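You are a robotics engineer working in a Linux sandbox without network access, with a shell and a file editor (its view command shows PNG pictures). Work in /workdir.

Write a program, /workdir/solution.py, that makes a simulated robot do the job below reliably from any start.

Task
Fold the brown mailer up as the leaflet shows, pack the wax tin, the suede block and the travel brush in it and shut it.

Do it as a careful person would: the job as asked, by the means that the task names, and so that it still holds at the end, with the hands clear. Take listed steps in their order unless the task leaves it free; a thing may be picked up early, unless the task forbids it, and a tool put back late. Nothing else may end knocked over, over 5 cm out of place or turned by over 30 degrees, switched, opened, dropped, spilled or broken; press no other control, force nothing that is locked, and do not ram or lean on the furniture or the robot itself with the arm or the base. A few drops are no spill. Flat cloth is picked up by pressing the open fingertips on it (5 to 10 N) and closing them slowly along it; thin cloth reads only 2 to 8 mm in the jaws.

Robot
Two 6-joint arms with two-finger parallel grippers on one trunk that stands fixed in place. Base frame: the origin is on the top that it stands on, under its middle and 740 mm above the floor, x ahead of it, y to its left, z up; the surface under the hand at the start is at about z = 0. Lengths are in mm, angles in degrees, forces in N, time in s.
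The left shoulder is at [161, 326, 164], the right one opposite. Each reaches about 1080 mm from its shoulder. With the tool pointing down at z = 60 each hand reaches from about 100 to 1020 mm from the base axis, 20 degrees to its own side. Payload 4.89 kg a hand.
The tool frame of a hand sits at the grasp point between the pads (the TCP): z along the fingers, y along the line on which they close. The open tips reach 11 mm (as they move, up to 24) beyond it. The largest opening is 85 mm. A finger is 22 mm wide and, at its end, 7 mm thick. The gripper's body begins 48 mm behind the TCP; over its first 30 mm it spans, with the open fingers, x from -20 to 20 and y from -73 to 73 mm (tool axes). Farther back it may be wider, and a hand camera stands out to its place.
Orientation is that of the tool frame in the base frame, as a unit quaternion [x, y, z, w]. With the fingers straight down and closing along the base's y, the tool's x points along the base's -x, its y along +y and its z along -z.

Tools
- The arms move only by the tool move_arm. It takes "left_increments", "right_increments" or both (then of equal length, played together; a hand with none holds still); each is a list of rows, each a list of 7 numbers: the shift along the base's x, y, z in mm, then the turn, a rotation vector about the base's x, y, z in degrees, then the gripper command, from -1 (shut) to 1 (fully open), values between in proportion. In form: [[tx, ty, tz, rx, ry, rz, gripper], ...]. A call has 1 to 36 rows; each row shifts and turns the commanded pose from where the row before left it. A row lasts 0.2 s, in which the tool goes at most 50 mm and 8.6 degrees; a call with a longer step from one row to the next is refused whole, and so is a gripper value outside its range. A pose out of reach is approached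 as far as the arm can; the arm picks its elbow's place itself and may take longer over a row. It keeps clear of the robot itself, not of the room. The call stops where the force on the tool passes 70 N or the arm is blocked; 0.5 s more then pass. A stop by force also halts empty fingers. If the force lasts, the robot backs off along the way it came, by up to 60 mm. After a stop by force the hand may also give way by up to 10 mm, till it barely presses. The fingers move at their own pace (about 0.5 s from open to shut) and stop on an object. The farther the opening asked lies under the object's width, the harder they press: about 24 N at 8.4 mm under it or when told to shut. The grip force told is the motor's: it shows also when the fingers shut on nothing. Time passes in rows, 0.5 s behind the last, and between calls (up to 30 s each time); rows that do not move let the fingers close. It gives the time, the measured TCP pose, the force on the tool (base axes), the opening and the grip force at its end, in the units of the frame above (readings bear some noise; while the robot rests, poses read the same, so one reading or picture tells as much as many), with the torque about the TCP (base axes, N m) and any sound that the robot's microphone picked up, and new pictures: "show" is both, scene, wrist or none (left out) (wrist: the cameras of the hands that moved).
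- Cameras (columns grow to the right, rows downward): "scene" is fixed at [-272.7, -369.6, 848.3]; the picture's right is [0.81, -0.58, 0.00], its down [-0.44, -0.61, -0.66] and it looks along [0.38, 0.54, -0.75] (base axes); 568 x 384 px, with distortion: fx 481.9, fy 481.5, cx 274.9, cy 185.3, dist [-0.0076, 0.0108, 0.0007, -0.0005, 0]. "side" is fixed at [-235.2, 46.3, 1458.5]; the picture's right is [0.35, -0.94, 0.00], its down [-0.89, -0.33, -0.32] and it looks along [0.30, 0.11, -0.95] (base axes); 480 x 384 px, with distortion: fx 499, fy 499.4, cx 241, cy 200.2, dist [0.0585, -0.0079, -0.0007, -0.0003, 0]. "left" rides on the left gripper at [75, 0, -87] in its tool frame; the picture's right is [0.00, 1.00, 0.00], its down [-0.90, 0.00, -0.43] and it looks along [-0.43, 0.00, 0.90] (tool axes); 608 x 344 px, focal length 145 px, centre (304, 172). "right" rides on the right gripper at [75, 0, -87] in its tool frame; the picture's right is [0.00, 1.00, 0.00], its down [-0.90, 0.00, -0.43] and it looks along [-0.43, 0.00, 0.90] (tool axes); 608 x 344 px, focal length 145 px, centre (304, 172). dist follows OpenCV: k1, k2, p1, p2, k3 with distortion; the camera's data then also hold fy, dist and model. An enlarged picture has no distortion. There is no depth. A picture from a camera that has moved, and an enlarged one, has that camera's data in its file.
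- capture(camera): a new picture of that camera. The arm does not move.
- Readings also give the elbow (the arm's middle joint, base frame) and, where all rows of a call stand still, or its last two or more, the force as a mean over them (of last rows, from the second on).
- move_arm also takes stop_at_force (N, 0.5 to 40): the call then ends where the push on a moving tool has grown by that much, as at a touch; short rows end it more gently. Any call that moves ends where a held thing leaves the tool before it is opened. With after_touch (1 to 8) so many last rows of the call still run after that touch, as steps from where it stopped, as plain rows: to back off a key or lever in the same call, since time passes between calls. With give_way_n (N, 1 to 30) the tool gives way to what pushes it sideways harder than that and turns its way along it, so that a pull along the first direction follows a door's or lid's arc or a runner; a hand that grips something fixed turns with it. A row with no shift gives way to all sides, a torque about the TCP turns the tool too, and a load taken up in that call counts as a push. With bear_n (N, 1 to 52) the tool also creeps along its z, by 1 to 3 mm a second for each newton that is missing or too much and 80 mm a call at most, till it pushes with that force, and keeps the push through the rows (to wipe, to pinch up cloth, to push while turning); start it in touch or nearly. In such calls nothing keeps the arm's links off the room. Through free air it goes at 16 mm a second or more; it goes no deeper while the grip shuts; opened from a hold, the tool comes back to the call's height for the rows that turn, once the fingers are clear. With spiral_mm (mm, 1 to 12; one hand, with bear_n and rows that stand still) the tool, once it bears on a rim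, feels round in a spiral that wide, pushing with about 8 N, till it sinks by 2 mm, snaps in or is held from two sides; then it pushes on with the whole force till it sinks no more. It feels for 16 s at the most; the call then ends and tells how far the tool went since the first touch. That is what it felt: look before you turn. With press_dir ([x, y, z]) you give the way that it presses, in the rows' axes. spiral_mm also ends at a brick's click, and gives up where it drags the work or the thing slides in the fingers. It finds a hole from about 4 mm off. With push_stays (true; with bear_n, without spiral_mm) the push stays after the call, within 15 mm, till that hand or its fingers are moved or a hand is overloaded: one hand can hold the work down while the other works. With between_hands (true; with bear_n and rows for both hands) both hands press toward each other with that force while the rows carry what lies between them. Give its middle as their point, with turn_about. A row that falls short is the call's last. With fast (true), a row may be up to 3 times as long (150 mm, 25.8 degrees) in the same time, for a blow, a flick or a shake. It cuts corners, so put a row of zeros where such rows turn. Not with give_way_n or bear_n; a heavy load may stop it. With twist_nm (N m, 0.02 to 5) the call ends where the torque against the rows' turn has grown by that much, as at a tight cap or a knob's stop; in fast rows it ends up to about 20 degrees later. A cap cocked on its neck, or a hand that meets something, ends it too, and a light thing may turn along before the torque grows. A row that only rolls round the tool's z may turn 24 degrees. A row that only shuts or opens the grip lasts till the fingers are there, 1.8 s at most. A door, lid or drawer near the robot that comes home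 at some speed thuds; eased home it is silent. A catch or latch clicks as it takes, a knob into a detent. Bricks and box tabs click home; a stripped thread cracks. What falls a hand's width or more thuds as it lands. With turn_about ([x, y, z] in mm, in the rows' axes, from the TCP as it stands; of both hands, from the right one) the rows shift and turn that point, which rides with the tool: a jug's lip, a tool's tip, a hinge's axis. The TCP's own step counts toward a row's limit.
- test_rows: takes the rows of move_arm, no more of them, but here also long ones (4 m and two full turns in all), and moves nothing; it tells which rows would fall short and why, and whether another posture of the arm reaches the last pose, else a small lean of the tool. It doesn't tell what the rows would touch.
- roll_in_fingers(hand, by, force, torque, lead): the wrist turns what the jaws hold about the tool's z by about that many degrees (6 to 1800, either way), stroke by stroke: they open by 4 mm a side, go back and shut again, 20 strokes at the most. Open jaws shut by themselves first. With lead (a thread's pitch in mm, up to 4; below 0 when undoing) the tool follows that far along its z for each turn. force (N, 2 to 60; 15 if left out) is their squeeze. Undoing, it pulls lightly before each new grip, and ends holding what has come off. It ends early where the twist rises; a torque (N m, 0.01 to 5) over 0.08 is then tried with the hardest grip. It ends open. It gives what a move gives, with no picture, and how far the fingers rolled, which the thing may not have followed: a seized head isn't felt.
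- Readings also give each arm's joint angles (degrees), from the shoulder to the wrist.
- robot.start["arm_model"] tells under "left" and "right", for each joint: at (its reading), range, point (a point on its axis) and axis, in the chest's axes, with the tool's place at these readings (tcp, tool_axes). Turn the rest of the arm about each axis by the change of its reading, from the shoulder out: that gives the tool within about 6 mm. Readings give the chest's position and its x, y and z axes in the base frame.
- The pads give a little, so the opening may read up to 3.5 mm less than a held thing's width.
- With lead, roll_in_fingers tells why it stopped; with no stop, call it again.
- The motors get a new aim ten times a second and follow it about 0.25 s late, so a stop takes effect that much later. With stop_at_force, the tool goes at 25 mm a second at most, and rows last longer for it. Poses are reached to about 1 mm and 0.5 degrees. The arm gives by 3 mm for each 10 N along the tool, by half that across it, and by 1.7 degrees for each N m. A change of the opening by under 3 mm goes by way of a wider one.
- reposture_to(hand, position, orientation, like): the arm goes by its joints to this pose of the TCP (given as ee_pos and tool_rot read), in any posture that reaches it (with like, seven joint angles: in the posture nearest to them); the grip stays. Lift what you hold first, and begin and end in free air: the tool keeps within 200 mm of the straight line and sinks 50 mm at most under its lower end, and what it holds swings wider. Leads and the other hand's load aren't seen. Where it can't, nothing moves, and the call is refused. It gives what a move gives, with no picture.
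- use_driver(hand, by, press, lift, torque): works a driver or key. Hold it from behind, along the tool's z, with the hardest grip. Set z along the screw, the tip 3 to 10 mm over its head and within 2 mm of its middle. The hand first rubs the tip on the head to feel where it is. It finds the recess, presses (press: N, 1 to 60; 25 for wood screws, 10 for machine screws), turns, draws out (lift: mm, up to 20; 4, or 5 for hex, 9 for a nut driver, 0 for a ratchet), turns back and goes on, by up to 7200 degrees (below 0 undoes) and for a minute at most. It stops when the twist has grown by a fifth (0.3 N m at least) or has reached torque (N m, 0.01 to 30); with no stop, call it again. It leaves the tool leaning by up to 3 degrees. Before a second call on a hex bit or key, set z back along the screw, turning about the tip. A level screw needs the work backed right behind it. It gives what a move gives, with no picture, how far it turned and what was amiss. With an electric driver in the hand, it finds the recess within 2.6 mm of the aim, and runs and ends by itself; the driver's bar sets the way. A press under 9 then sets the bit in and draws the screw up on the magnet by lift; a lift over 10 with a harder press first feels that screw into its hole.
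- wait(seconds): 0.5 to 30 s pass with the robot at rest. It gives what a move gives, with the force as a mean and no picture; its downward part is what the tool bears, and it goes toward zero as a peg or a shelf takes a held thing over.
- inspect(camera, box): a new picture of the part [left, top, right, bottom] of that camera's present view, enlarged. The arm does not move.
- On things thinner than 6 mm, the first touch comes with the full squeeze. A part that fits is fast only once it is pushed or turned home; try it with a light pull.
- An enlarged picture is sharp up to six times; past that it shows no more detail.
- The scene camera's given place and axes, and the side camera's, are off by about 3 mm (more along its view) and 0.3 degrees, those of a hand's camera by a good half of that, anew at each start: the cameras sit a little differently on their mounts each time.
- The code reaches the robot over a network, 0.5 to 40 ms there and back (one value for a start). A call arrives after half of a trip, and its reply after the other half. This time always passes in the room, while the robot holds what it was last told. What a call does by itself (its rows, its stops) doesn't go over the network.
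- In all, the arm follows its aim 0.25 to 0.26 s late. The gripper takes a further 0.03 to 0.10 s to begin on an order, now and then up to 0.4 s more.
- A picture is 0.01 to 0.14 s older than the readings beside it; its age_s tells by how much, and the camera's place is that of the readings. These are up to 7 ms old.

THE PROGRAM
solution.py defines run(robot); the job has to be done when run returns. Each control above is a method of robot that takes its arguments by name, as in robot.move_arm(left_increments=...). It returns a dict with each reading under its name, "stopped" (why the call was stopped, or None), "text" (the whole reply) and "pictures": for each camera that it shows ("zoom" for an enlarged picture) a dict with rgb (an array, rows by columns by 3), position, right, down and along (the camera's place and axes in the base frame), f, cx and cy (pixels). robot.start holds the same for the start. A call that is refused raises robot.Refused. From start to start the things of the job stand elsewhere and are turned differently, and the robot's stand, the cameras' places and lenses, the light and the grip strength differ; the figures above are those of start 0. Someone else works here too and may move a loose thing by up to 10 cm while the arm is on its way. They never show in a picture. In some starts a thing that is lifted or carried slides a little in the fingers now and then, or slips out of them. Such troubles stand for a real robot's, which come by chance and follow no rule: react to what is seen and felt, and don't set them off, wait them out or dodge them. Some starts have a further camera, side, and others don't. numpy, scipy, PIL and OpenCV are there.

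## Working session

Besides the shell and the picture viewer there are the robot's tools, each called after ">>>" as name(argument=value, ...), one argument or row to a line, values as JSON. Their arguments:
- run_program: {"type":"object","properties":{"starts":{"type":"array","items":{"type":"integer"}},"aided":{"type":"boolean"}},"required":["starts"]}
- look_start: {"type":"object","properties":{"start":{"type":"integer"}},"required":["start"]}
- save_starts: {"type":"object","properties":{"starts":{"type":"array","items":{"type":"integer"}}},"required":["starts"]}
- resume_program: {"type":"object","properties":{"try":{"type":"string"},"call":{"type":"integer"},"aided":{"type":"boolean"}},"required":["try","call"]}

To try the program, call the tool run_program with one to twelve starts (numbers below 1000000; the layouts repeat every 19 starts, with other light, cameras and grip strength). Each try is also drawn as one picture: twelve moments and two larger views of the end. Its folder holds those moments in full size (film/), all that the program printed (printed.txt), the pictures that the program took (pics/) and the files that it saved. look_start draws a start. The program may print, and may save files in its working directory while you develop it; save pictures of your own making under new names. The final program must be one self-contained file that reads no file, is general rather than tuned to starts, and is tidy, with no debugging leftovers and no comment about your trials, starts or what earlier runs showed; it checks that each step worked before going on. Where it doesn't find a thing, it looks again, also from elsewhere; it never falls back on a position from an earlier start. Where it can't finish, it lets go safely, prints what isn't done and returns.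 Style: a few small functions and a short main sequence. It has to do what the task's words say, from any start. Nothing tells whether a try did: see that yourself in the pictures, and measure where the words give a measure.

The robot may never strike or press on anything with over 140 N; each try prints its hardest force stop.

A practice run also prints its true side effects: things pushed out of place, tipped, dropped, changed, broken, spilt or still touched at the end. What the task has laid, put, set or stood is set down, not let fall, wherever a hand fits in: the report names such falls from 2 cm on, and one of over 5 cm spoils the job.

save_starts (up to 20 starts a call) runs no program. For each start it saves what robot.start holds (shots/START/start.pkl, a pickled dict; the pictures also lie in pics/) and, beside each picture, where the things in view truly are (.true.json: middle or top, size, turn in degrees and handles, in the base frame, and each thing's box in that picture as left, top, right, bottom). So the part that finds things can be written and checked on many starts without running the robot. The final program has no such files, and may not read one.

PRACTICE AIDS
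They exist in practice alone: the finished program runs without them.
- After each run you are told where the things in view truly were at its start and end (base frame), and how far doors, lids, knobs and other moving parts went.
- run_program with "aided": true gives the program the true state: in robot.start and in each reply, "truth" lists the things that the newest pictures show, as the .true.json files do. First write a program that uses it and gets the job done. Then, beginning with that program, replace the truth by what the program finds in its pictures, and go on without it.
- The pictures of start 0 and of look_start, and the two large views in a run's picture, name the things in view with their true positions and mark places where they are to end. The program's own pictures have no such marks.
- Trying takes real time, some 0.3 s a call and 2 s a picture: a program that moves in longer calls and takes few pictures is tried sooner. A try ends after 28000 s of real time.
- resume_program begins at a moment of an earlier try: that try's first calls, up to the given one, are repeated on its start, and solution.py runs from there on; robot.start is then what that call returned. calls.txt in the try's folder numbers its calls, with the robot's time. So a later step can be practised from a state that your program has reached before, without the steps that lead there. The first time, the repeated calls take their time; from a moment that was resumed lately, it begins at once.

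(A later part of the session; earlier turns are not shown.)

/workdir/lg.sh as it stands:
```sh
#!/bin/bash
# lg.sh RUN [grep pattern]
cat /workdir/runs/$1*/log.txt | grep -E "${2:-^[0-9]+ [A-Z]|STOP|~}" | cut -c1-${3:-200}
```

>>> run_program(
  starts=[7,3,8,14],
  aided=true,
)

```text
start 7: the program ran to its end; ended at 183 s after 89 calls; force stops 1, the hardest at 70 N; side effects: none; picture: runs/033_start7/film.png
truly, at the start (base frame, mm): brown mailer middle [145.0, 49.0, 1.0], turned -99.0 degrees; wax tin middle [158.0, -215.0, 9.0], turned 175.0 degrees; brown mailer inside top [149.0, 48.0, 2.0], turned -99.0 degrees; suede block middle [83.0, 279.0, 8.0], turned 0.0 degrees; travel brush middle [4.0, -167.0, 11.0], turned 9.0 degrees; mailer leaflet middle [500.0, 378.0, 133.0], turned -103.0 degrees; brown mailer tuck flap middle [375.0, 12.0, 1.0], turned to -0.0 degrees (shut 90.0, open 0.0); brown mailer right lid wing middle [286.0, -75.0, 1.0], turned to 0.0 degrees (shut 90.0, open 0.0); brown mailer lid middle [301.0, 24.0, 1.0], turned to -0.0 degrees (shut 90.0, open 0.0); brown mailer left lid wing middle [318.0, 123.0, 1.0], turned to 0.0 degrees (shut 90.0, open 0.0); brown mailer right back ear middle [205.0, -66.0, 1.0], turned to 0.0 degrees (shut 90.0, open 0.0); brown mailer back wall middle [224.0, 36.0, 1.0], turned to -0.0 degrees (shut 90.0, open 0.0)
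truly, at the end (base frame, mm): brown mailer middle [220.0, -7.0, 1.0], turned -91.0 degrees; wax tin middle [342.0, -275.0, 9.0], turned -6.0 degrees; brown mailer inside top [224.0, -7.0, 2.0], turned -91.0 degrees; suede block middle [336.0, 410.0, 8.0], turned 180.0 degrees; travel brush middle [442.0, -233.0, 11.0], turned -90.0 degrees; brown mailer tuck flap middle [408.0, -11.0, 100.0], turned to 62.5 degrees (shut 90.0, open 0.0); brown mailer front wall middle [141.0, -5.0, 1.0], turned to 0.8 degrees (shut 90.0, open 0.0); brown mailer back wall middle [296.0, -9.0, 15.0], turned to 26.9 degrees (shut 90.0, open 0.0); brown mailer left front ear middle [145.0, 99.0, 2.0], turned to 0.1 degrees (shut 90.0, open 0.0); brown mailer left outer wall middle [223.0, 110.0, 1.0], turned to 0.1 degrees (shut 90.0, open 0.0); brown mailer lid middle [366.0, -10.0, 51.0], turned to 0.1 degrees (shut 90.0, open 0.0); brown mailer left back ear middle [297.0, 96.0, 14.0], turned to 0.2 degrees (shut 90.0, open 0.0); brown mailer right lid wing middle [364.0, -111.0, 51.0], turned to 0.4 degrees (shut 90.0, open 0.0); brown mailer right front ear middle [140.0, -110.0, 2.0], turned to 0.2 degrees (shut 90.0, open 0.0); brown mailer left wall top middle [223.0, 143.0, 1.0], turned to 0.0 degrees (shut 90.0, open 0.0); brown mailer right outer wall middle [217.0, -124.0, 1.0], turned to 0.2 degrees (shut 90.0, open 0.0)
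truly, parts that move: brown mailer tuck flap turns from 90 (shut) to 0 (open) degrees: -0 at the start, -0 to 107.9 on the way, 62.5 at the end; brown mailer right lid wing turns from 90 (shut) to 0 (open) degrees: 0 at the start, 0 to 0.4 on the way, 0.4 at the end; brown mailer lid turns from 90 (shut) to 0 (open) degrees: -0 at the start, -1.9 to 10.6 on the way, 0.1 at the end; brown mailer left lid wing turns from 90 (shut) to 0 (open) degrees: 0 at the start, 0 to 0.2 on the way, 0.2 at the end; brown mailer right back ear turns from 90 (shut) to 0 (open) degrees: 0 at the start, 0 to 0.4 on the way, 0.3 at the end; brown mailer back wall turns from 90 (shut) to 0 (open) degrees: -0 at the start, -0.1 to 81.3 on the way, 26.9 at the end; brown mailer left back ear turns from 90 (shut) to 0 (open) degrees: 0 at the start, 0 to 0.2 on the way, 0.2 at the end; brown mailer left outer wall turns from 90 (shut) to 0 (open) degrees: -0 at the start, -0.1 to 0.2 on the way, 0.1 at the end
Not finished: the back crease stands at 61 instead of 81 degrees

start 3: the program ran to its end; ended at 539 s after 285 calls; force stops 0; side effects: none; picture: runs/033_start3/film.png
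truly, at the start (base frame, mm): brown mailer middle [203.0, 14.0, 1.0], turned -86.0 degrees; wax tin middle [69.0, -250.0, 9.0], turned -54.0 degrees; brown mailer inside top [207.0, 14.0, 2.0], turned -86.0 degrees; suede block middle [81.0, 182.0, 8.0], turned 167.0 degrees; travel brush middle [217.0, -138.0, 13.0], turned 168.0 degrees; brown mailer tuck flap middle [436.0, 29.0, 1.0], turned to -0.0 degrees (shut 90.0, open 0.0); brown mailer left lid wing middle [354.0, 125.0, 1.0], turned to 0.0 degrees (shut 90.0, open 0.0); brown mailer lid middle [361.0, 24.0, 1.0], turned to -0.0 degrees (shut 90.0, open 0.0); mailer leaflet middle [514.0, 441.0, 133.0], turned -81.0 degrees; brown mailer right lid wing middle [368.0, -76.0, 1.0], turned to 0.0 degrees (shut 90.0, open 0.0); brown mailer left back ear middle [274.0, 123.0, 1.0], turned to 0.0 degrees (shut 90.0, open 0.0); brown mailer back wall middle [283.0, 19.0, 1.0], turned to -0.0 degrees (shut 90.0, open 0.0); brown mailer right back ear middle [288.0, -85.0, 1.0], turned to 0.0 degrees (shut 90.0, open 0.0)
truly, at the end (base frame, mm): brown mailer middle [259.0, -15.0, 1.0], turned -92.0 degrees; wax tin middle [241.0, -40.0, 11.0], turned 103.0 degrees; brown mailer inside top [263.0, -15.0, 2.0], turned -92.0 degrees; suede block middle [292.0, -31.0, 10.0], turned 89.0 degrees; travel brush middle [267.0, 14.0, 13.0], turned 2.0 degrees; brown mailer right lid wing middle [295.0, -92.0, 114.0], turned to 92.1 degrees (shut 90.0, open 0.0); brown mailer left lid wing middle [299.0, 58.0, 114.0], turned to 100.4 degrees (shut 90.0, open 0.0); brown mailer right wall top middle [256.0, -98.0, 63.0], turned to 83.2 degrees (shut 90.0, open 0.0); brown mailer right front ear middle [228.0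, -97.0, 31.0], turned to 89.4 degrees (shut 90.0, open 0.0); brown mailer tuck flap middle [315.0, -16.0, 180.0], turned to 39.9 degrees (shut 90.0, open 0.0); brown mailer right inner wall middle [256.0, -95.0, 33.0], turned to 96.1 degrees (shut 90.0, open 0.0); brown mailer right outer wall middle [256.0, -101.0, 32.0], turned to 89.6 degrees (shut 90.0, open 0.0); brown mailer left wall top middle [261.0, 69.0, 63.0], turned to 85.3 degrees (shut 90.0, open 0.0); brown mailer lid middle [320.0, -16.0, 109.0], turned to -8.1 degrees (shut 90.0, open 0.0); brown mailer right back ear middle [285.0, -99.0, 31.0], turned to 89.4 degrees (shut 90.0, open 0.0); brown mailer front wall middle [209.0, -13.0, 32.0], turned to 88.4 degrees (shut 90.0, open 0.0)
truly, parts that move: brown mailer tuck flap turns from 90 (shut) to 0 (open) degrees: -0 at the start, -0 to 59.3 on the way, 39.9 at the end; brown mailer left lid wing turns from 90 (shut) to 0 (open) degrees: 0 at the start, 0 to 172 on the way, 100.4 at the end; brown mailer lid turns from 90 (shut) to 0 (open) degrees: -0 at the start, -74.8 to 4.5 on the way, -8.1 at the end; brown mailer right lid wing turns from 90 (shut) to 0 (open) degrees: 0 at the start, 0 to 172 on the way, 92.1 at the end; brown mailer left back ear turns from 90 (shut) to 0 (open) degrees: 0 at the start, -22.3 to 147.9 on the way, 89.4 at the end; brown mailer back wall turns from 90 (shut) to 0 (open) degrees: -0 at the start, -0.1 to 148.6 on the way, 86.9 at the end; brown mailer right back ear turns from 90 (shut) to 0 (open) degrees: 0 at the start, -22.3 to 146.9 on the way, 89.4 at the end; brown mailer right inner wall turns from 90 (shut) to 0 (open) degrees: 0 at the start, -0.1 to 126.2 on the way, 96.1 at the end
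Not finished: the left wing crease stands at 59 instead of 92 degrees

start 8: the program ran to its end; ended at 210 s after 123 calls; force stops 0; side effects: none; picture: runs/033_start8/film.png
truly, at the start (base frame, mm): brown mailer middle [98.0, -184.0, 1.0], turned -65.0 degrees; wax tin middle [194.0, -340.0, 11.0], turned -7.0 degrees; brown mailer inside top [101.0, -182.0, 2.0], turned -65.0 degrees; suede block middle [241.0, 96.0, 8.0], turned 160.0 degrees; travel brush middle [357.0, -335.0, 11.0], turned 175.0 degrees; mailer leaflet middle [521.0, 217.0, 133.0], turned -77.0 degrees; brown mailer tuck flap middle [310.0, -87.0, 1.0], turned to -0.0 degrees (shut 90.0, open 0.0); brown mailer lid middle [241.0, -118.0, 1.0], turned to -0.0 degrees (shut 90.0, open 0.0); brown mailer right lid wing middle [284.0, -209.0, 1.0], turned to 0.0 degrees (shut 90.0, open 0.0); brown mailer left lid wing middle [200.0, -26.0, 1.0], turned to 0.0 degrees (shut 90.0, open 0.0); brown mailer back wall middle [170.0, -151.0, 1.0], turned to 0.0 degrees (shut 90.0, open 0.0); brown mailer right back ear middle [212.0, -246.0, 1.0], turned to 0.0 degrees (shut 90.0, open 0.0); brown mailer left back ear middle [125.0, -56.0, 1.0], turned to 0.0 degrees (shut 90.0, open 0.0); brown mailer right inner wall middle [174.0, -350.0, 1.0], turned to 0.0 degrees (shut 90.0, open 0.0)
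truly, at the end (base frame, mm): brown mailer middle [232.0, -21.0, 1.0], turned -84.0 degrees; wax tin middle [423.0, -237.0, 9.0], turned -157.0 degrees; brown mailer inside top [236.0, -20.0, 2.0], turned -84.0 degrees; suede block middle [326.0, 263.0, 8.0], turned -44.0 degrees; travel brush middle [357.0, -335.0, 11.0], turned 175.0 degrees; brown mailer right front ear middle [198.0, -130.0, 30.0], turned to 5.3 degrees (shut 90.0, open 0.0); brown mailer right outer wall middle [244.0, -137.0, 1.0], turned to 0.0 degrees (shut 90.0, open 0.0); brown mailer right wall top middle [248.0, -170.0, 1.0], turned to -0.2 degrees (shut 90.0, open 0.0); brown mailer right inner wall middle [251.0, -203.0, 1.0], turned to 0.2 degrees (shut 90.0, open 0.0); brown mailer left lid wing middle [319.0, 89.0, 93.0], turned to 0.2 degrees (shut 90.0, open 0.0); brown mailer front wall middle [185.0, -26.0, 32.0], turned to 91.4 degrees (shut 90.0, open 0.0); brown mailer lid middle [330.0, -11.0, 92.0], turned to -36.5 degrees (shut 90.0, open 0.0); brown mailer right back ear middle [301.0, -119.0, 29.0], turned to -8.6 degrees (shut 90.0, open 0.0); brown mailer left front ear middle [165.0, 75.0, 30.0], turned to -25.5 degrees (shut 90.0, open 0.0); brown mailer back wall middle [287.0, -15.0, 31.0], turned to 77.3 degrees (shut 90.0, open 0.0); brown mailer left back ear middle [279.0, 89.0, 29.0], turned to -8.6 degrees (shut 90.0, open 0.0)
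truly, parts that move: brown mailer tuck flap turns from 90 (shut) to 0 (open) degrees: -0 at the start, -0.2 to 61.1 on the way, 37 at the end; brown mailer lid turns from 90 (shut) to 0 (open) degrees: -0 at the start, -73.7 to 4 on the way, -36.5 at the end; brown mailer right lid wing turns from 90 (shut) to 0 (open) degrees: 0 at the start, 0 to 0.3 on the way, 0.3 at the end; brown mailer left lid wing turns from 90 (shut) to 0 (open) degrees: 0 at the start, 0 to 0.3 on the way, 0.2 at the end; brown mailer back wall turns from 90 (shut) to 0 (open) degrees: 0 at the start, -0.1 to 146.6 on the way, 77.3 at the end; brown mailer right back ear turns from 90 (shut) to 0 (open) degrees: 0 at the start, -17.7 to 0.4 on the way, -8.6 at the end; brown mailer left back ear turns from 90 (shut) to 0 (open) degrees: 0 at the start, -17.7 to 0.3 on the way, -8.6 at the end; brown mailer right inner wall turns from 90 (shut) to 0 (open) degrees: 0 at the start, 0 to 0.2 on the way, 0.2 at the end
Not finished: the right front ear crease stands at -15 instead of 90 degrees

start 14: the program ran to its end; ended at 664 s after 393 calls; force stops 1, the hardest at 70 N; side effects: none; picture: runs/033_start14/film.png
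truly, at the start (base frame, mm): brown mailer middle [154.0, -6.0, 1.0], turned 109.0 degrees; wax tin middle [117.0, 281.0, 9.0], turned -142.0 degrees; brown mailer inside top [150.0, -7.0, 2.0], turned 109.0 degrees; suede block middle [189.0, -296.0, 8.0], turned 42.0 degrees; travel brush middle [212.0, 389.0, 11.0], turned 12.0 degrees; brown mailer left front ear middle [261.0, -80.0, 1.0], turned to -0.0 degrees (shut 90.0, open 0.0); brown mailer front wall middle [229.0, 19.0, 1.0], turned to 0.0 degrees (shut 90.0, open 0.0); brown mailer left outer wall middle [191.0, -117.0, 1.0], turned to -0.0 degrees (shut 90.0, open 0.0); brown mailer right front ear middle [195.0, 118.0, 1.0], turned to -0.0 degrees (shut 90.0, open 0.0); brown mailer left wall top middle [202.0, -148.0, 1.0], turned to -0.0 degrees (shut 90.0, open 0.0); brown mailer left inner wall middle [212.0, -179.0, 1.0], turned to -0.0 degrees (shut 90.0, open 0.0)
truly, at the end (base frame, mm): brown mailer middle [168.0, -23.0, 1.0], turned -71.0 degrees; wax tin middle [170.0, -44.0, 11.0], turned 72.0 degrees; brown mailer inside top [172.0, -21.0, 2.0], turned -71.0 degrees; suede block middle [206.0, -26.0, 10.0], turned 109.0 degrees; travel brush middle [212.0, 389.0, 11.0], turned 12.0 degrees; brown mailer right lid wing middle [290.0, -87.0, 93.0], turned to 0.3 degrees (shut 90.0, open 0.0)
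truly, parts that move: brown mailer left front ear turns from 90 (shut) to 0 (open) degrees: -0 at the start, -30.7 to 91.6 on the way, 89.4 at the end; brown mailer front wall turns from 90 (shut) to 0 (open) degrees: 0 at the start, 0 to 151.2 on the way, 88.6 at the end; brown mailer left outer wall turns from 90 (shut) to 0 (open) degrees: -0 at the start, -0.1 to 90.4 on the way, 89.5 at the end; brown mailer right front ear turns from 90 (shut) to 0 (open) degrees: -0 at the start, -30.7 to 93.5 on the way, 89.4 at the end; brown mailer left wall top turns from 90 (shut) to 0 (open) degrees: -0 at the start, -0 to 89.1 on the way, 85.7 at the end; brown mailer left inner wall turns from 90 (shut) to 0 (open) degrees: -0 at the start, -0 to 126.3 on the way, 93.6 at the end; brown mailer left back ear turns from 90 (shut) to 0 (open) degrees: 0 at the start, -21.5 to 149.2 on the way, 89.7 at the end; brown mailer right outer wall turns from 90 (shut) to 0 (open) degrees: -0 at the start, -0 to 90.4 on the way, 89.5 at the end
Not finished: the suede block could not be moved
```

```bash
cd /workdir && ./lg.sh 033_start7; ./lg.sh 033_start7 . | tail -22 | head -16
```

```text
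6 SEE survey:570<run p2 [142 47 261] 694/794 0.2s err[ 2.2 -3.1  0.1]
6 SEARCH survey:574<run p6 wax tin [ 155. -215.    0.] sc[0.4] err[-3.  0.  0.] z9
6 SEARCH survey:574<run p6 suede block [ 80. 270.   0.] sc[0.34] err[-3. -9.  0.] z8
6 SEARCH survey:574<run p6 travel brush [   5. -165.   10.] sc[0.85] err[1. 2. 1.] z11
16 LOOK relocate:621<pick p9 wax tin [ 156. -213.    0.] sc[0.9, 0.98] err[-2.  2.  0.] z9
30 SEE set_down:946<handle p14 [144 47 261] 233/304 0.1s err[ 1.9 -1.4  0.1]
30 LOOK set_down:947<handle p14 wax tin [ 340.9 -282.9    0. ] sc[0.96, 0.91] err[-0.1 -4.9  0. ] z88
34   c17 set_down:951<handle R[291 247 5] e[-0.4 -0.1 6.7] o51.8 STOP stopped in row 8 (right hand): the force on the tool changed by as much as was asked; the commanded pose now lies on the row's lin
36 LOOK relocate:621<set_down p19 wax tin [ 342.8 -276.8    0. ] sc[0.97, 1.02] err[ 0.8 -1.8  0. ] z9
47 LOOK relocate:621<pick p22 suede block [ 81.5 274.    1. ] sc[0.67, 0.88] err[-1.5 -5.   1. ] z8
62 SEE set_down:946<handle p27 [142 47 261] 257/330 0.1s err[ 3.1 -2.6  0.1]
62 LOOK set_down:947<handle p27 suede block [340.9 466.   65.5] sc[0.68, 0.71] err[ 2.9 30.  65.5] z87
66   c30 set_down:951<handle L[-396 133 9] e[-0.4 0.4 8.9] o57.9 STOP stopped in row 8 (left hand): the force on the tool changed by as much as was asked; the commanded pose now lies on the row's line
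68 LOOK relocate:621<set_down p32 suede block [335.2 417.9   6. ] sc[0.55, 0.68] err[-0.8  7.9  6. ] z8
84 LOOK relocate:621<pick p36 travel brush [   8.5 -163.5    7. ] sc[1.11, 1.2] err[ 4.5  3.5 -2. ] z11
95 SEE set_down:946<handle p40 [144 47 261] 200/280 0.1s err[ 2.4 -1.   0.1]
95 LOOK set_down:947<handle p40 travel brush [ 438.8 -239.8   91.5] sc[1.07, 1.23] err[ 0.8 -6.8  1.5] z91
98   c43 set_down:951<handle R[234 340 6] e[-0.3 2.1 7.7] o28.2 STOP stopped in row 8 (right hand): the force on the tool changed by as much as was asked; the commanded pose now lies on the row's line
101 LOOK relocate:621<set_down p45 travel brush [ 442.5 -237.3   90. ] sc[1.13, 1.29] err[ 0.5 -4.3  0. ] z11
119 SEE grab_flap:744<fetch_blank p50 [144 49 261] 166/183 0.1s err[ 0.1 -1.   0.1]
122 SEE lift_flap:704<grab_flap p55 [145 49 261] 124/142 0.2s err[ 0.1 -0.7 -0. ] tuck=-1(0)
130 SEE lift_flap:704<grab_flap p62 [144 49 261] 117/136 0.2s err[ 0.  -0.7 -0.2] tuck=23(26)
147 SEE drag:1159<fetch_blank p69 [239 -12 -90] 281/370 0.2s err[ 2.1 -2.  -0.2]
151 SEE fold_back_wall:771<fold p72 [239 -10 -90] 290/331 0.2s err[ 0.2 -0.9 -0. ]
157   c77 fold_back_wall:773<fold lF[0 0 4] R[30 147 156] e[-0.1 138.7 -29.5] o6.4 STOP stopped in row 12 (left hand): the force on the tool passed its limit at 70 N (the readings are from after the s
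168   c80 fold_back_wall:775<fold lF[2 0 3] R[30 101 150] e[0.4 80. 2.2] STOP stopped in row 14 (right hand): the held thing left the tool; the commanded pose is now the measured one
181 SEE fold:1188<fold_tray p86 [219 -8 -91] 194/221 0.2s err[ 0.9 -0.4  0.1] back=61(27) lid=-34(0) tuck=44(62) Lbe=-11(0) Rbe=-10(0)
181 FAILED fold:1190<fold_tray the back crease stands at 61 instead of 81 degrees
183 END cpu 9
144   c67 stand_by:270<grab_flap L[-228 163 278] e[2.1 2.3 -2.3]
147   c68 drag:1157<fetch_blank R[38 326 23] o2.2
147 SEE drag:1159<fetch_blank p69 [239 -12 -90] 281/370 0.2s err[ 2.1 -2.  -0.2]
151   c71 fold_back_wall:770<fold L[-1 -24 51]
151 SEE fold_back_wall:771<fold p72 [239 -10 -90] 290/331 0.2s err[ 0.2 -0.9 -0. ]
152   c74 press:659<fold_back_wall L[-1 -24 11]
154   c75 press:661<fold_back_wall L[1 -24 4] e[0.6 0.2 10.5] lF[-4 -4 26]
154   c76 bear:671<press L[1 -24 4] e[0.6 0.3 14.5] lF[-7 -3 40]
157   c77 fold_back_wall:773<fold lF[0 0 4] R[30 147 156] e[-0.1 138.7 -29.5] o6.4 STOP stopped in row 12 (left hand): the force on the tool passed its limit at 70 N (the readings are from after the s
160   c78 fold_back_wall:773<fold L[1 -23 4] e[1.4 0.8 14.6] lF[-3 0 40] R[30 7 187] rF[-9 1 2] o4.0
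164   c79 fold_back_wall:774<fold lF[-2 0 40] R[30 215 78] rF[4 1 1] o2.8
168   c80 fold_back_wall:775<fold lF[2 0 3] R[30 101 150] e[0.4 80. 2.2] STOP stopped in row 14 (right hand): the held thing left the tool; the commanded pose is now the measured one
169   c81 fold_back_wall:775<fold L[2 -23 4] e[1.6 1.1 14.4] lF[-5 -1 42] R[29 22 146]
177   c82 fold_back_wall:776<fold lF[-4 -2 41] R[30 41 158]
179   c83 fold_back_wall:776<fold lF[-4 -1 42] R[30 110 163]
180   c84 fold_back_wall:777<fold lF[-4 -2 42] R[29 110 210] o40.0
```

```bash
cd /workdir && ./lg.sh 033_start3
```

```text
7 SEE survey:570<run p2 [200 13 274] 642/793 0.2s err[ 0.6 -3.5 -0.1]
7 SEARCH survey:574<run p6 wax tin [  70. -245.    0.] sc[0.45] err[1. 5. 0.] z9
7 SEARCH survey:574<run p6 suede block [ 75. 175. 170.] sc[0.26] err[-6. -7.  3.] z8
7 SEARCH survey:574<run p6 travel brush [ 215. -135.    0.] sc[0.7] err[-2.  3. 12.] z13
16 LOOK relocate:621<pick p9 suede block [ 81.  181.5 168.5] sc[0.57, 0.65] err[ 0.  -0.5  1.5] z8
24 SEE set_down:946<handle p13 [200 13 274] 224/271 0.1s err[ 0.6 -3.3 -0.1]
24 LOOK set_down:947<handle p13 suede block None sc[0.33, 0.34]
28   c16 set_down:951<handle L[-237 157 8] e[0.4 -0.2 10.1] o57.9 STOP stopped in row 7 (left hand): the force on the tool changed by as much as was asked; the commanded pose now lies on the row's lin
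30 LOOK relocate:621<set_down p18 suede block [341.4 260.  135.5] sc[0.54, 0.62] err[ 0.4 -0.   0.5] z8
49 LOOK relocate:621<pick p22 travel brush [ 218.  -140.   168.5] sc[0.84, 0.94] err[ 1.  -2.   0.5] z13
58 SEE set_down:946<handle p26 [202 12 274] 254/279 0.1s err[ 1.6 -0.5 -0.2]
58 LOOK set_down:947<handle p26 travel brush [ 357.5 -283.9   88.5] sc[1.17, 1.34] err[-1.5 -2.9 -1.5] z93
62   c29 set_down:951<handle R[300 142 0] e[-0.5 -0.2 5.6] o28.2 STOP stopped in row 8 (right hand): the force on the tool changed by as much as was asked; the commanded pose now lies on the row's lin
64 LOOK relocate:621<set_down p31 travel brush [ 362.2 -280.9   90. ] sc[1.16, 1.32] err[-1.8 -3.9  0. ] z11
84 SEE grab_flap:744<fetch_blank p36 [203 12 274] 183/188 0.2s err[ 1.4 -0.4  0.1]
88 SEE lift_flap:704<grab_flap p42 [203 12 274] 150/161 0.2s err[ 1.9 -0.5  0.1] tuck=0(0)
95 SEE lift_flap:704<grab_flap p49 [203 12 274] 142/154 0.2s err[1.1 0.2 0. ] tuck=25(26)
113 SEE drag:1159<fetch_blank p56 [239 -12 -90] 308/392 0.2s err[ 0.8 -1.6  0.1]
116 SEE fold_back_wall:771<fold p59 [240 -12 -90] 309/333 0.2s err[ 0.8 -0.3  0.2]
145 SEE fold:1188<fold_tray p71 [240 -12 -90] 269/282 0.2s err[ 1.  -0.6  0.2] back=83(81) lid=-39(-37) tuck=39(38) Lbe=-12(-12) Rbe=-14(-12)
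153 SEE lift_flap:704<fold_front_wall p78 [240 -12 -89] 204/209 0.2s err[ 0.9 -0.7  0.6] front=0(1)
160 SEE lift_flap:704<fold_front_wall p85 [242 -13 -89] 209/209 0.1s err[ 0.7 -0.5  0.1] front=24(26)
175 SEE fold:1188<fold_tray p90 [239 -11 -89] 338/349 0.2s err[ 0.7 -2.1 -0.2] front=92(88) Lfe=-14(-13) Rfe=-14(-13)
190 SEE fold:1188<fold_tray p98 [240 -11 -89] 154/223 0.2s err[ 0.6 -1.2 -0.2] front=77(76) Rfe=69(94)
204 SEE fold:1188<fold_tray p103 [241 -11 -89] 180/192 0.2s err[ 0.6 -1.  -0.2] back=70(70) Rfe=69(94) Rbe=100(88)
223 SEE fold:1188<fold_tray p112 [241 -10 -89] 173/185 0.2s err[ 0.4 -1.3 -0.2] back=69(69) Lbe=-13(89) Rfe=69(94) Rbe=100(88)
238 SEE fold:1188<fold_tray p117 [241 -11 -89] 166/179 0.2s err[ 0.8 -1.1 -0.2] back=69(68) Lbe=49(94) Rfe=69(94) Rbe=100(88)
252 SEE fold:1188<fold_tray p122 [241 -10 -89] 181/187 0.2s err[ 0.4 -1.2 -0. ] back=67(67) Lbe=74(95) Rfe=69(93) Rbe=100(88)
262 SEE fold:1188<fold_tray p126 [242 -10 -89] 264/275 0.3s err[ 0.  -1.7  0. ] front=78(77) Lfe=101(94) Lbe=74(95) Rfe=69(93) Rbe=100(88)
287 SEE fold:1188<fold_tray p135 [244 -12 -90] 199/204 0.2s err[ 0.9 -0.1 -0.9] front=89(89) back=82(82) lid=-33(-36) tuck=44 Lbe=74(95) Rfe=69(93) Rbe=100(88)
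294 SEE lift_flap:704<lift_side p143 [243 -12 -90] 62/63 0.2s err[ 1.1 -0.5 -0.5] Lbe=74(95) Rfe=69(93) Rbe=100(88) Ri=2(0)
302 SEE lift_flap:704<lift_side p150 [243 -11 -90] 59/60 0.2s err[ 0.7 -0.5 -0.5] Lbe=74(95) Rfe=69(93) Rbe=100(88) Ri=23(22)
319   c160 push_till_click:845<roll_side lF[0 -1 21] R[82 29 15] e[-0.8 0. 8.7] rF[-2 -4 23] o6.7 ~heard: click
322 SEE fold:1188<fold_tray p162 [242 -12 -89] 172/212 0.2s err[ 1.3 -2.4  0.2] Lbe=74(95) Rw=89 Rr=85(86) Ri=94(93)
331 SEE lift_flap:704<lift_side p170 [240 -9 -90] 52/55 0.2s err[-0.8 -3.4 -1.6] Lbe=74(95) Li=1(0) Rfe=69(89)
339 SEE lift_flap:704<lift_side p177 [240 -10 -90] 42/46 0.2s err[-0.3 -4.4 -1.6] Lbe=74(95) Li=22(21) Rfe=69(89)
356   c187 push_till_click:845<roll_side L[-84 28 14] e[-0.4 -0.9 8.4] lF[-1 -7 22] o6.3 rF[1 1 22] ~heard: click
359 SEE fold:1188<fold_tray p189 [244 -10 -90] 217/243 0.2s err[-0.1 -1.7  0.3] Lw=87 Lr=85(87) Li=94(92) Rfe=69(89) Rbe=100(89)
370 LOOK relocate:621<pick p194 wax tin [  68.5 -249.5    0. ] sc[0.92, 1.09] err[-0.5  0.5  0. ] z9
384 SEE set_down:946<handle p199 [242 -10 -90] 326/436 0.3s err[ 0.2 -3.2  0.3] Rfe=68(89) Rbe=100(89)
384 LOOK set_down:947<handle p199 wax tin [ 299.1 -202.3    0. ] sc[0.9, 0.84] err[ 1.1 -3.3  0. ] z89
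388   c202 set_down:951<handle R[189 56 7] e[0.6 0.9 9.1] o51.9 STOP stopped in row 8 (right hand): the force on the tool changed by as much as was asked; the commanded pose now lies on the row's line
389 LOOK relocate:621<set_down p204 wax tin [ 296.8 -199.3    0. ] sc[1.04, 1.1] err[-1.2 -1.3  0. ] z9
394 LOOK relocate:621<pick p206 wax tin [ 295.8 -199.3    0. ] sc[1.07, 1.13] err[-2.2 -1.3  0. ] z9
402 SEE set_down:946<handle p210 [243 -10 -90] 328/386 0.2s err[-0.2 -1.9 -0.1] Lfe=101(89) Rfe=70(89) Rbe=100(89)
402 LOOK set_down:947<handle p210 wax tin [227.3 -29.    0. ] sc[1.04, 1.06] err[-2.7  0.   0. ] z90
406   c213 set_down:951<handle R[19 -12 4] e[0.4 1.1 7.8] o51.9 STOP stopped in row 8 (right hand): the force on the tool changed by as much as was asked; the commanded pose now lies on the row's line
408 LOOK relocate:621<set_down p215 wax tin [233.9 -32.8   0. ] sc[0.78, 0.83] err[0.9 0.2 0. ] z11
415 LOOK relocate:621<pick p218 suede block [339.9 257.5 136. ] sc[0.73, 0.91] err[-1.1 -2.5  1. ] z8
423 SEE set_down:946<handle p222 [244 -17 -90] 342/413 0.2s err[ 0.6 -0.7 -0.1] Rfe=71(89) Rbe=100(89)
423 LOOK set_down:947<handle p222 suede block [261.6 -25.7  88. ] sc[0.7, 0.83] err[-13.4   0.3  -1. ] z89
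427   c225 set_down:951<handle L[16 39 8] e[-0.4 -1. 9.6] o58.0 STOP stopped in row 8 (left hand): the force on the tool changed by as much as was asked; the commanded pose now lies on the row's line,
429 LOOK relocate:621<set_down p227 suede block [283.7 -35.   90. ] sc[0.49, 0.64] err[-1.3  0.   0. ] z10
437 LOOK relocate:621<pick p230 travel brush [ 362.2 -279.9   90. ] sc[1.2, 1.36] err[-1.8 -2.9  0. ] z11
448 SEE set_down:946<handle p234 [249 -19 -90] 331/388 0.2s err[-0.  -2.2 -0.3] Lfe=101(89) Lbe=75(89)
448 LOOK set_down:947<handle p234 travel brush [231.4  15.1   1.5] sc[0.98, 1.12] err[-16.6  -0.9   1.5] z92
451   c237 set_down:951<handle R[-34 16 7] e[0.4 1.1 11.3] o27.9 STOP stopped in row 7 (right hand): the force on the tool changed by as much as was asked; the commanded pose now lies on the row's lin
453 LOOK relocate:621<set_down p239 travel brush [254.1  18.1  -1.5] sc[0.69, 0.74] err[-12.9  -0.9  -1.5] z13
458 SEE pack:1037<run p242 [255 -12 -92] 376/454 0.2s err[ 1.  -1.7  0.9] Lfe=101(89) Rfe=68(89) Rbe=100(89)
478 SEE fold:1188<close_box p252 [257 -12 -91] 404/499 0.2s err[ 0.6 -1.4  0.4] back=85 lid=-7(-9) tuck=38(38) Lfe=101(89) Lbe=74(89) Rwg=95(93)
500 SEE fold:1188<close_box p262 [256 -14 -91] 391/479 0.2s err[ 1.1 -2.5 -0. ] back=82 lid=-3(-8) tuck=38(34) Lwg=46(93) Rfe=69(89) Rbe=100(89)
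519 SEE fold:1188<close_box p272 [256 -14 -91] 386/488 0.3s err[ 0.9 -2.1 -0. ] back=82 lid=-3(-8) tuck=38(40) Lwg=51(98) Rfe=69(89) Rbe=100(89)
537 SEE fold:1188<close_box p282 [256 -15 -92] 398/490 0.2s err[ 0.9 -2.4  0.2] back=83 lid=-3(-8) tuck=38(40) Lwg=59(100) Rfe=69(89) Rbe=100(89)
537 FAILED fold:1190<close_box the left wing crease stands at 59 instead of 92 degrees
539 END cpu 17
```

```bash
cd /workdir && ./lg.sh 033_start8 | grep -v 'STOP stopped in row . (.* hand): the force on the tool changed' | cut -c1-150 | tail -22
```

```text
68 LOOK relocate:621<set_down p32 suede block [324.3 261.4 137. ] sc[0.82, 0.93] err[-1.7 -1.6  1. ] z8
84 SEE grab_flap:744<fetch_blank p36 [96 -182 295] 168/189 0.1s err[-2.9 -1.2 -0.1]
87 SEE lift_flap:704<grab_flap p42 [96 -182 295] 135/150 0.2s err[-2.9 -0.9 -0.2] tuck=0(-0)
95 SEE lift_flap:704<grab_flap p49 [96 -182 295] 136/147 0.1s err[-2.8 -0.8 -0.3] tuck=-0(-0)
103 SEE lift_flap:704<grab_flap p56 [96 -182 295] 134/145 0.2s err[-2.3 -0.8 -0.3] tuck=1(1)
111 SEE lift_flap:704<grab_flap p63 [96 -183 295] 131/140 0.2s err[-2.3 -0.2 -0.2] tuck=27(27)
131 SEE drag:1159<fetch_blank p70 [227 -22 -91] 302/384 0.2s err[-1.3  1.4 -0.5]
134 SEE fold_back_wall:771<fold p73 [226 -22 -90] 331/336 0.1s err[-0.6  0.7 -0. ]
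163 SEE fold:1188<fold_tray p85 [225 -22 -90] 269/274 0.2s err[-0.7  0.7 -0.2] back=81(79) lid=-39(-36) tuck=38(37) Lbe=-12(-9) Rbe=-10(-9)
171 SEE lift_flap:704<fold_front_wall p91 [225 -23 -90] 210/211 0.2s err[-0.3 -0.  -0.1] front=0(1)
179 SEE lift_flap:704<fold_front_wall p98 [229 -25 -87] 193/195 0.2s err[ 0.2 -0.2 -0. ] front=25(26)
193 SEE fold:1188<fold_tray p103 [226 -24 -87] 370/378 0.2s err[ 0.1 -0.2  0. ] front=86(91) Lfe=-19(-26) Rfe=-20(-26)
203   c110 fold_ear:816<fold lF[-3 -3 22] R[112 -46 11] e[-0.9 -33.4 -74.4] ~right hand out of reach, approached as far as the arm can: row 4 (row 4: 
203 SEE fold:1188<fold_tray p111 [226 -24 -87] 157/198 0.2s err[-0. -0. -0.] front=88(91) Lfe=-17(-26) Rfe=-15(29)
204   c113 fold_ear:814<fold lF[-3 -4 22] R[112 -46 11] e[-3.1 36.5 0.6] ~right hand out of reach, approached as far as the arm can: row 1 (row 1: the
204   c114 fold_ear:816<fold lF[-3 -4 22] R[112 -46 11] e[-1.1 -33.5 -74.4] ~right hand out of reach, approached as far as the arm can: row 1 (row 1: 
204 SEE fold:1188<fold_tray p115 [226 -24 -87] 158/199 0.2s err[-0.   0.1 -0. ] front=89(91) Lfe=-17(-26) Rfe=-15(29)
206   c117 fold_ear:814<fold lF[-3 -4 22] R[112 -46 11] e[-3.1 36.4 0.6] ~right hand out of reach, approached as far as the arm can: row 1 (row 1: the
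206   c118 fold_ear:816<fold lF[-3 -4 22] R[112 -46 11] e[-1.1 -33.6 -74.3] ~right hand out of reach, approached as far as the arm can: row 1 (row 1: 
206 SEE fold:1188<fold_tray p119 [227 -24 -87] 159/199 0.2s err[-0.2  0.2  0. ] front=89(91) Lfe=-17(-26) Rfe=-15(29)
206 FAILED fold:1190<fold_tray the right front ear crease stands at -15 instead of 90 degrees
210 END cpu 9
```

```bash
cd /workdir && ./lg.sh 033_start14 | grep -v 'STOP stopped in row . (.* hand): the force on the tool changed' | cut -c1-150
```

```text
7 SEE survey:570<run p2 [153 -6 108] 730/782 0.2s err[-0.   1.8 -0.1]
7 SEARCH survey:574<run p6 wax tin [120. 275.   0.] sc[0.63] err[ 3. -6.  0.] z9
7 SEARCH survey:574<run p6 suede block [ 185. -295.   50.] sc[0.42] err[-4.  1.  8.] z8
7 SEARCH survey:574<run p6 travel brush [210. 385.  10.] sc[1.1] err[-2. -4. -2.] z11
18 LOOK relocate:621<pick p9 suede block [ 192.5 -294.    40. ] sc[0.74, 0.82] err[ 3.5  2.  -2. ] z8
33 SEE set_down:946<handle p14 [153 -6 108] 160/196 0.2s err[ 0.3  1.  -0.2]
33 LOOK set_down:947<handle p14 suede block [ 261.6 -539.    90. ] sc[0.45, 0.47] err[ 1.6 -5.   0. ] z88
40 LOOK relocate:621<set_down p19 suede block [ 258.8 -537.7   90. ] sc[0.64, 0.67] err[-0.2 -2.7  0. ] z8
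63 SEE grab_flap:744<fetch_blank p24 [156 -5 108] 184/200 0.2s err[-0.5 -2.  -0.9]
67 SEE lift_flap:704<grab_flap p30 [156 -6 108] 192/198 0.2s err[-0.1 -1.9 -0.6] front=-2(0)
75 SEE lift_flap:704<grab_flap p37 [155 -7 108] 179/185 0.2s err[-0.4 -0.7 -0.3] front=24(27)
95 SEE drag:1159<fetch_blank p44 [174 99 210] 300/335 0.2s err[ 1.7 -0.2  0.1]
99 SEE fetch_blank:1176<run p49 [191 74 209] 48/125>192/255 0.5s err[-1.5  0.5  0.1] front=75(47)
121 SEE grab_flap:744<fetch_blank p55 [188 75 209] 128/165 0.2s err[ 0.2 -1.5  0. ] front=77(47)
124 SEE lift_flap:704<grab_flap p60 [189 75 209] 114/129 0.2s err[-0.5 -1.2 -0. ] front=77(47) tuck=-6(0)
132 SEE lift_flap:704<grab_flap p67 [189 75 208] 107/118 0.2s err[-0.6 -1.3 -0.3] front=77(47) tuck=23(26)
151 SEE drag:1159<fetch_blank p74 [238 -13 -89] 254/325 0.2s err[ 0.6 -1.6 -0. ]
155 SEE fold_back_wall:771<fold p77 [240 -13 -90] 188/245 0.2s err[ 0.8 -0.2 -0.4] front=77(47)
184 SEE fold:1188<fold_tray p89 [241 -13 -90] 168/198 0.2s err[ 1.1  0.4 -0.3] front=77(47) back=82(81) lid=-38(-36) tuck=39(38) Lbe=-14(-12) Rbe=-15(
193 SEE lift_flap:704<fold_front_wall p96 [240 -12 -90] 160/170 0.2s err[-0.4 -0.6 -0.3] front=77(47)
207 SEE fold:1188<fold_tray p101 [239 -11 -90] 289/305 0.2s err[-0.3 -0.9 -0.2] front=90(89) Lfe=-14(-14) Rfe=-14(-14)
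223 SEE fold:1188<fold_tray p109 [240 -11 -90] 160/168 0.3s err[-0.4 -0.6 -0.2] front=76(78) Rfe=90(94)
237 SEE fold:1188<fold_tray p114 [240 -11 -90] 185/190 0.2s err[-0.1 -0.3 -0.2] back=69(69) Rbe=100(89)
256 SEE fold:1188<fold_tray p123 [241 -11 -89] 172/173 0.2s err[0.6 0.4 0.1] back=69(69) Lbe=100(90) Rbe=100(89)
266 SEE fold:1188<fold_tray p127 [240 -11 -89] 200/228 0.2s err[ 0.5 -0.4  0.2] front=77(78) Lfe=90(92) Lbe=100(90) Rbe=100(89)
291 SEE fold:1188<fold_tray p137 [242 -12 -89] 187/197 0.2s err[0.1 0.3 0.4] front=88(89) back=82(82) lid=-33(-36) tuck=44 Lbe=100(90) Rbe=100(89)
298 SEE lift_flap:704<lift_side p145 [242 -12 -89] 58/60 0.2s err[ 0.4  0.8 -0. ] Lbe=100(90) Rbe=100(89) Ri=-1(-0)
306 SEE lift_flap:704<lift_side p152 [242 -14 -89] 53/54 0.2s err[2.  0.9 0. ] Lbe=100(90) Rbe=100(89) Ri=22(22)
325   c163 push_till_click:845<roll_side lF[1 -2 25] R[83 29 14] e[-0.6 -0.1 11.2] rF[-4 -3 32] o7.1 ~heard: click
328 SEE fold:1188<fold_tray p165 [241 -14 -90] 211/245 0.3s err[ 1.3 -2.8 -1. ] Lbe=100(90) Rw=90 Rr=85(87) Ri=94(93)
336 SEE lift_flap:704<lift_side p173 [244 -11 -88] 62/63 0.2s err[-1.4  0.7  0.4] Lbe=100(90) Li=-0(-0)
344 SEE lift_flap:704<lift_side p180 [245 -11 -88] 57/58 0.2s err[-1.2  1.8  0.9] Lbe=100(90) Li=21(22)
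362   c191 push_till_click:845<roll_side L[-83 28 15] e[0.7 -1.2 11.6] lF[4 -2 30] o6.9 rF[0 -2 23] ~heard: click
365 SEE fold:1188<fold_tray p193 [244 -13 -89] 185/240 0.3s err[ 2.1 -0.8  0.2] Lw=87 Lr=85(88) Li=94 Rbe=100(89)
376 LOOK relocate:621<pick p198 wax tin [117.5 278.    0. ] sc[0.95, 1.19] err[ 0.5 -3.   0. ] z9
391 SEE set_down:946<handle p203 [246 -12 -89] 349/470 0.2s err[ 0.   1.3 -0.2] Lbe=100(89)
391 LOOK set_down:947<handle p203 wax tin [262.1 182.3   0. ] sc[0.8, 1.05] err[3.1 4.3 0. ] z89
397 LOOK relocate:621<set_down p208 wax tin [262.6 180.6   0. ] sc[1.1, 1.23] err[1.6 3.6 0. ] z9
401 LOOK relocate:621<pick p210 wax tin [259.1 179.6   0. ] sc[1.14, 1.27] err[-1.9  2.6  0. ] z9
410 SEE set_down:946<handle p214 [242 -13 -90] 315/368 0.1s err[ 0.5 -2.2 -0.9] Rbe=100(89)
410 LOOK set_down:947<handle p214 wax tin [233.6 -31.3   0. ] sc[1.38, 1.32] err[-1.4  0.7  0. ] z89
416 LOOK relocate:621<set_down p219 wax tin [230.2 -34.1   0. ] sc[0.85, 0.95] err[ 1.2 -0.1  0. ] z11
428 LOOK relocate:621<pick p223 suede block [ 263.3 -535.7   90. ] sc[0.65, 0.87] err[ 4.3 -0.7  0. ] z8
441 SEE set_down:946<handle p228 [242 -16 -89] 356/420 0.3s err[-0.7 -1.1  0.2] Rbe=100(89)
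441 LOOK set_down:947<handle p228 suede block [261.5 -31.5 128. ] sc[0.64, 0.73] err[-16.5  -1.5  37. ] z89
447 LOOK relocate:621<set_down p233 suede block [286.3 -29.2  91.5] sc[0.54, 0.6] err[-1.7 -0.2  0.5] z10
452 LOOK relocate:621<pick p235 suede block [292.8 -30.2  90. ] sc[0.52, 0.57] err[ 1.8 -1.2 -1. ] z13 tilt12
455   c237 pick:934<handle R[14 50 19] e[-1. 0.1 -32.4] rF[0 0 3] o45.4 STOP stopped in row 6 (right hand): the force on the tool passed its limit at 
455 FAILED pick:934<handle stopped in row 6 (right hand): the force on the tool passed its limit at 70 N (the readings are from after the stop); the c
462 LOOK relocate:621<pick p243 suede block [328.8 -26.2  90. ] sc[0.46, 0.53] err[ 1.8 -0.2  1. ] z10
467 LOOK relocate:621<pick p245 suede block [327.3 -26.2  90. ] sc[0.54, 0.5] err[ 0.3 -0.2  1. ] z10
474 LOOK relocate:621<pick p249 suede block [331.8  -8.7  88.5] sc[0.49, 0.46] err[ 0.8  0.3 -0.5] z10
482 LOOK relocate:621<pick p251 suede block None sc[0.0, 0.0]
508 FAILED search:608<relocate the suede block is not to be seen
508 SEARCH relocate:623<pick p275 suede block [331.8  -8.7  88.5] sc[0.09, 0.09, 0.12, 0.1] err[6.8 1.3 0.5] z10
521 LOOK relocate:621<pick p280 suede block None sc[0.0, 0.0]
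546 FAILED search:608<relocate the suede block is not to be seen
546 SEARCH relocate:623<pick p304 suede block [331.8  -8.7  88.5] sc[0.1, 0.14, 0.12, 0.14] err[ 52.8  -1.7 -11.5] z10
559 LOOK relocate:621<pick p309 suede block None sc[0.0, 0.0]
585 FAILED search:608<relocate the suede block is not to be seen
585 SEARCH relocate:623<pick p333 suede block [331.8  -8.7  88.5] sc[0.09, 0.09, 0.1, 0.09] err[125.8  17.3 -20.5] z10
598 LOOK relocate:621<pick p338 suede block None sc[0.0, 0.0]
623 FAILED search:608<relocate the suede block is not to be seen
623 SEARCH relocate:623<pick p362 suede block [331.8  -8.7  88.5] sc[0.1, 0.09, 0.1, 0.1] err[125.8  17.3 -20.5] z10
636 LOOK relocate:621<pick p367 suede block None sc[0.0, 0.0]
662 FAILED search:608<relocate the suede block is not to be seen
662 SEARCH relocate:623<pick p391 suede block [331.8  -8.7  88.5] sc[0.09, 0.11, 0.1, 0.09] err[125.8  17.3 -20.5] z10
663 FAILED handle:967<pack the suede block could not be moved
664 END cpu 32
```

```bash
cd /workdir && ls runs/033_start7/film; ls runs/033_start7/pics | sed -n '9,14p'; grep -n -A3 '^77\b' runs/033_start7/calls.txt | cut -c1-600; sed -n '70,82p' runs/033_start7/calls.txt | cut -c1-330
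```

```text
00_0s.png
01_16s.png
02_36s.png
03_47s.png
04_66s.png
05_82s.png
06_101s.png
07_117s.png
08_130s.png
09_147s.png
10_168s.png
11_183s.png
002_left.json
002_left.png
003_right.json
003_right.png
006_left.json
006_left.png
77:77 157.4 s move_arm
78-78 160.1 s move_arm
79-79 164.2 s move_arm
80-80 167.5 s move_arm
70 147.2 s capture
71 150.9 s move_arm
72 150.9 s capture
73 150.9 s capture
74 151.8 s move_arm
75 153.5 s move_arm
76 154.5 s move_arm
77 157.4 s move_arm
78 160.1 s move_arm
79 164.2 s move_arm
80 167.5 s move_arm
81 169.4 s move_arm
82 177.2 s move_arm
```

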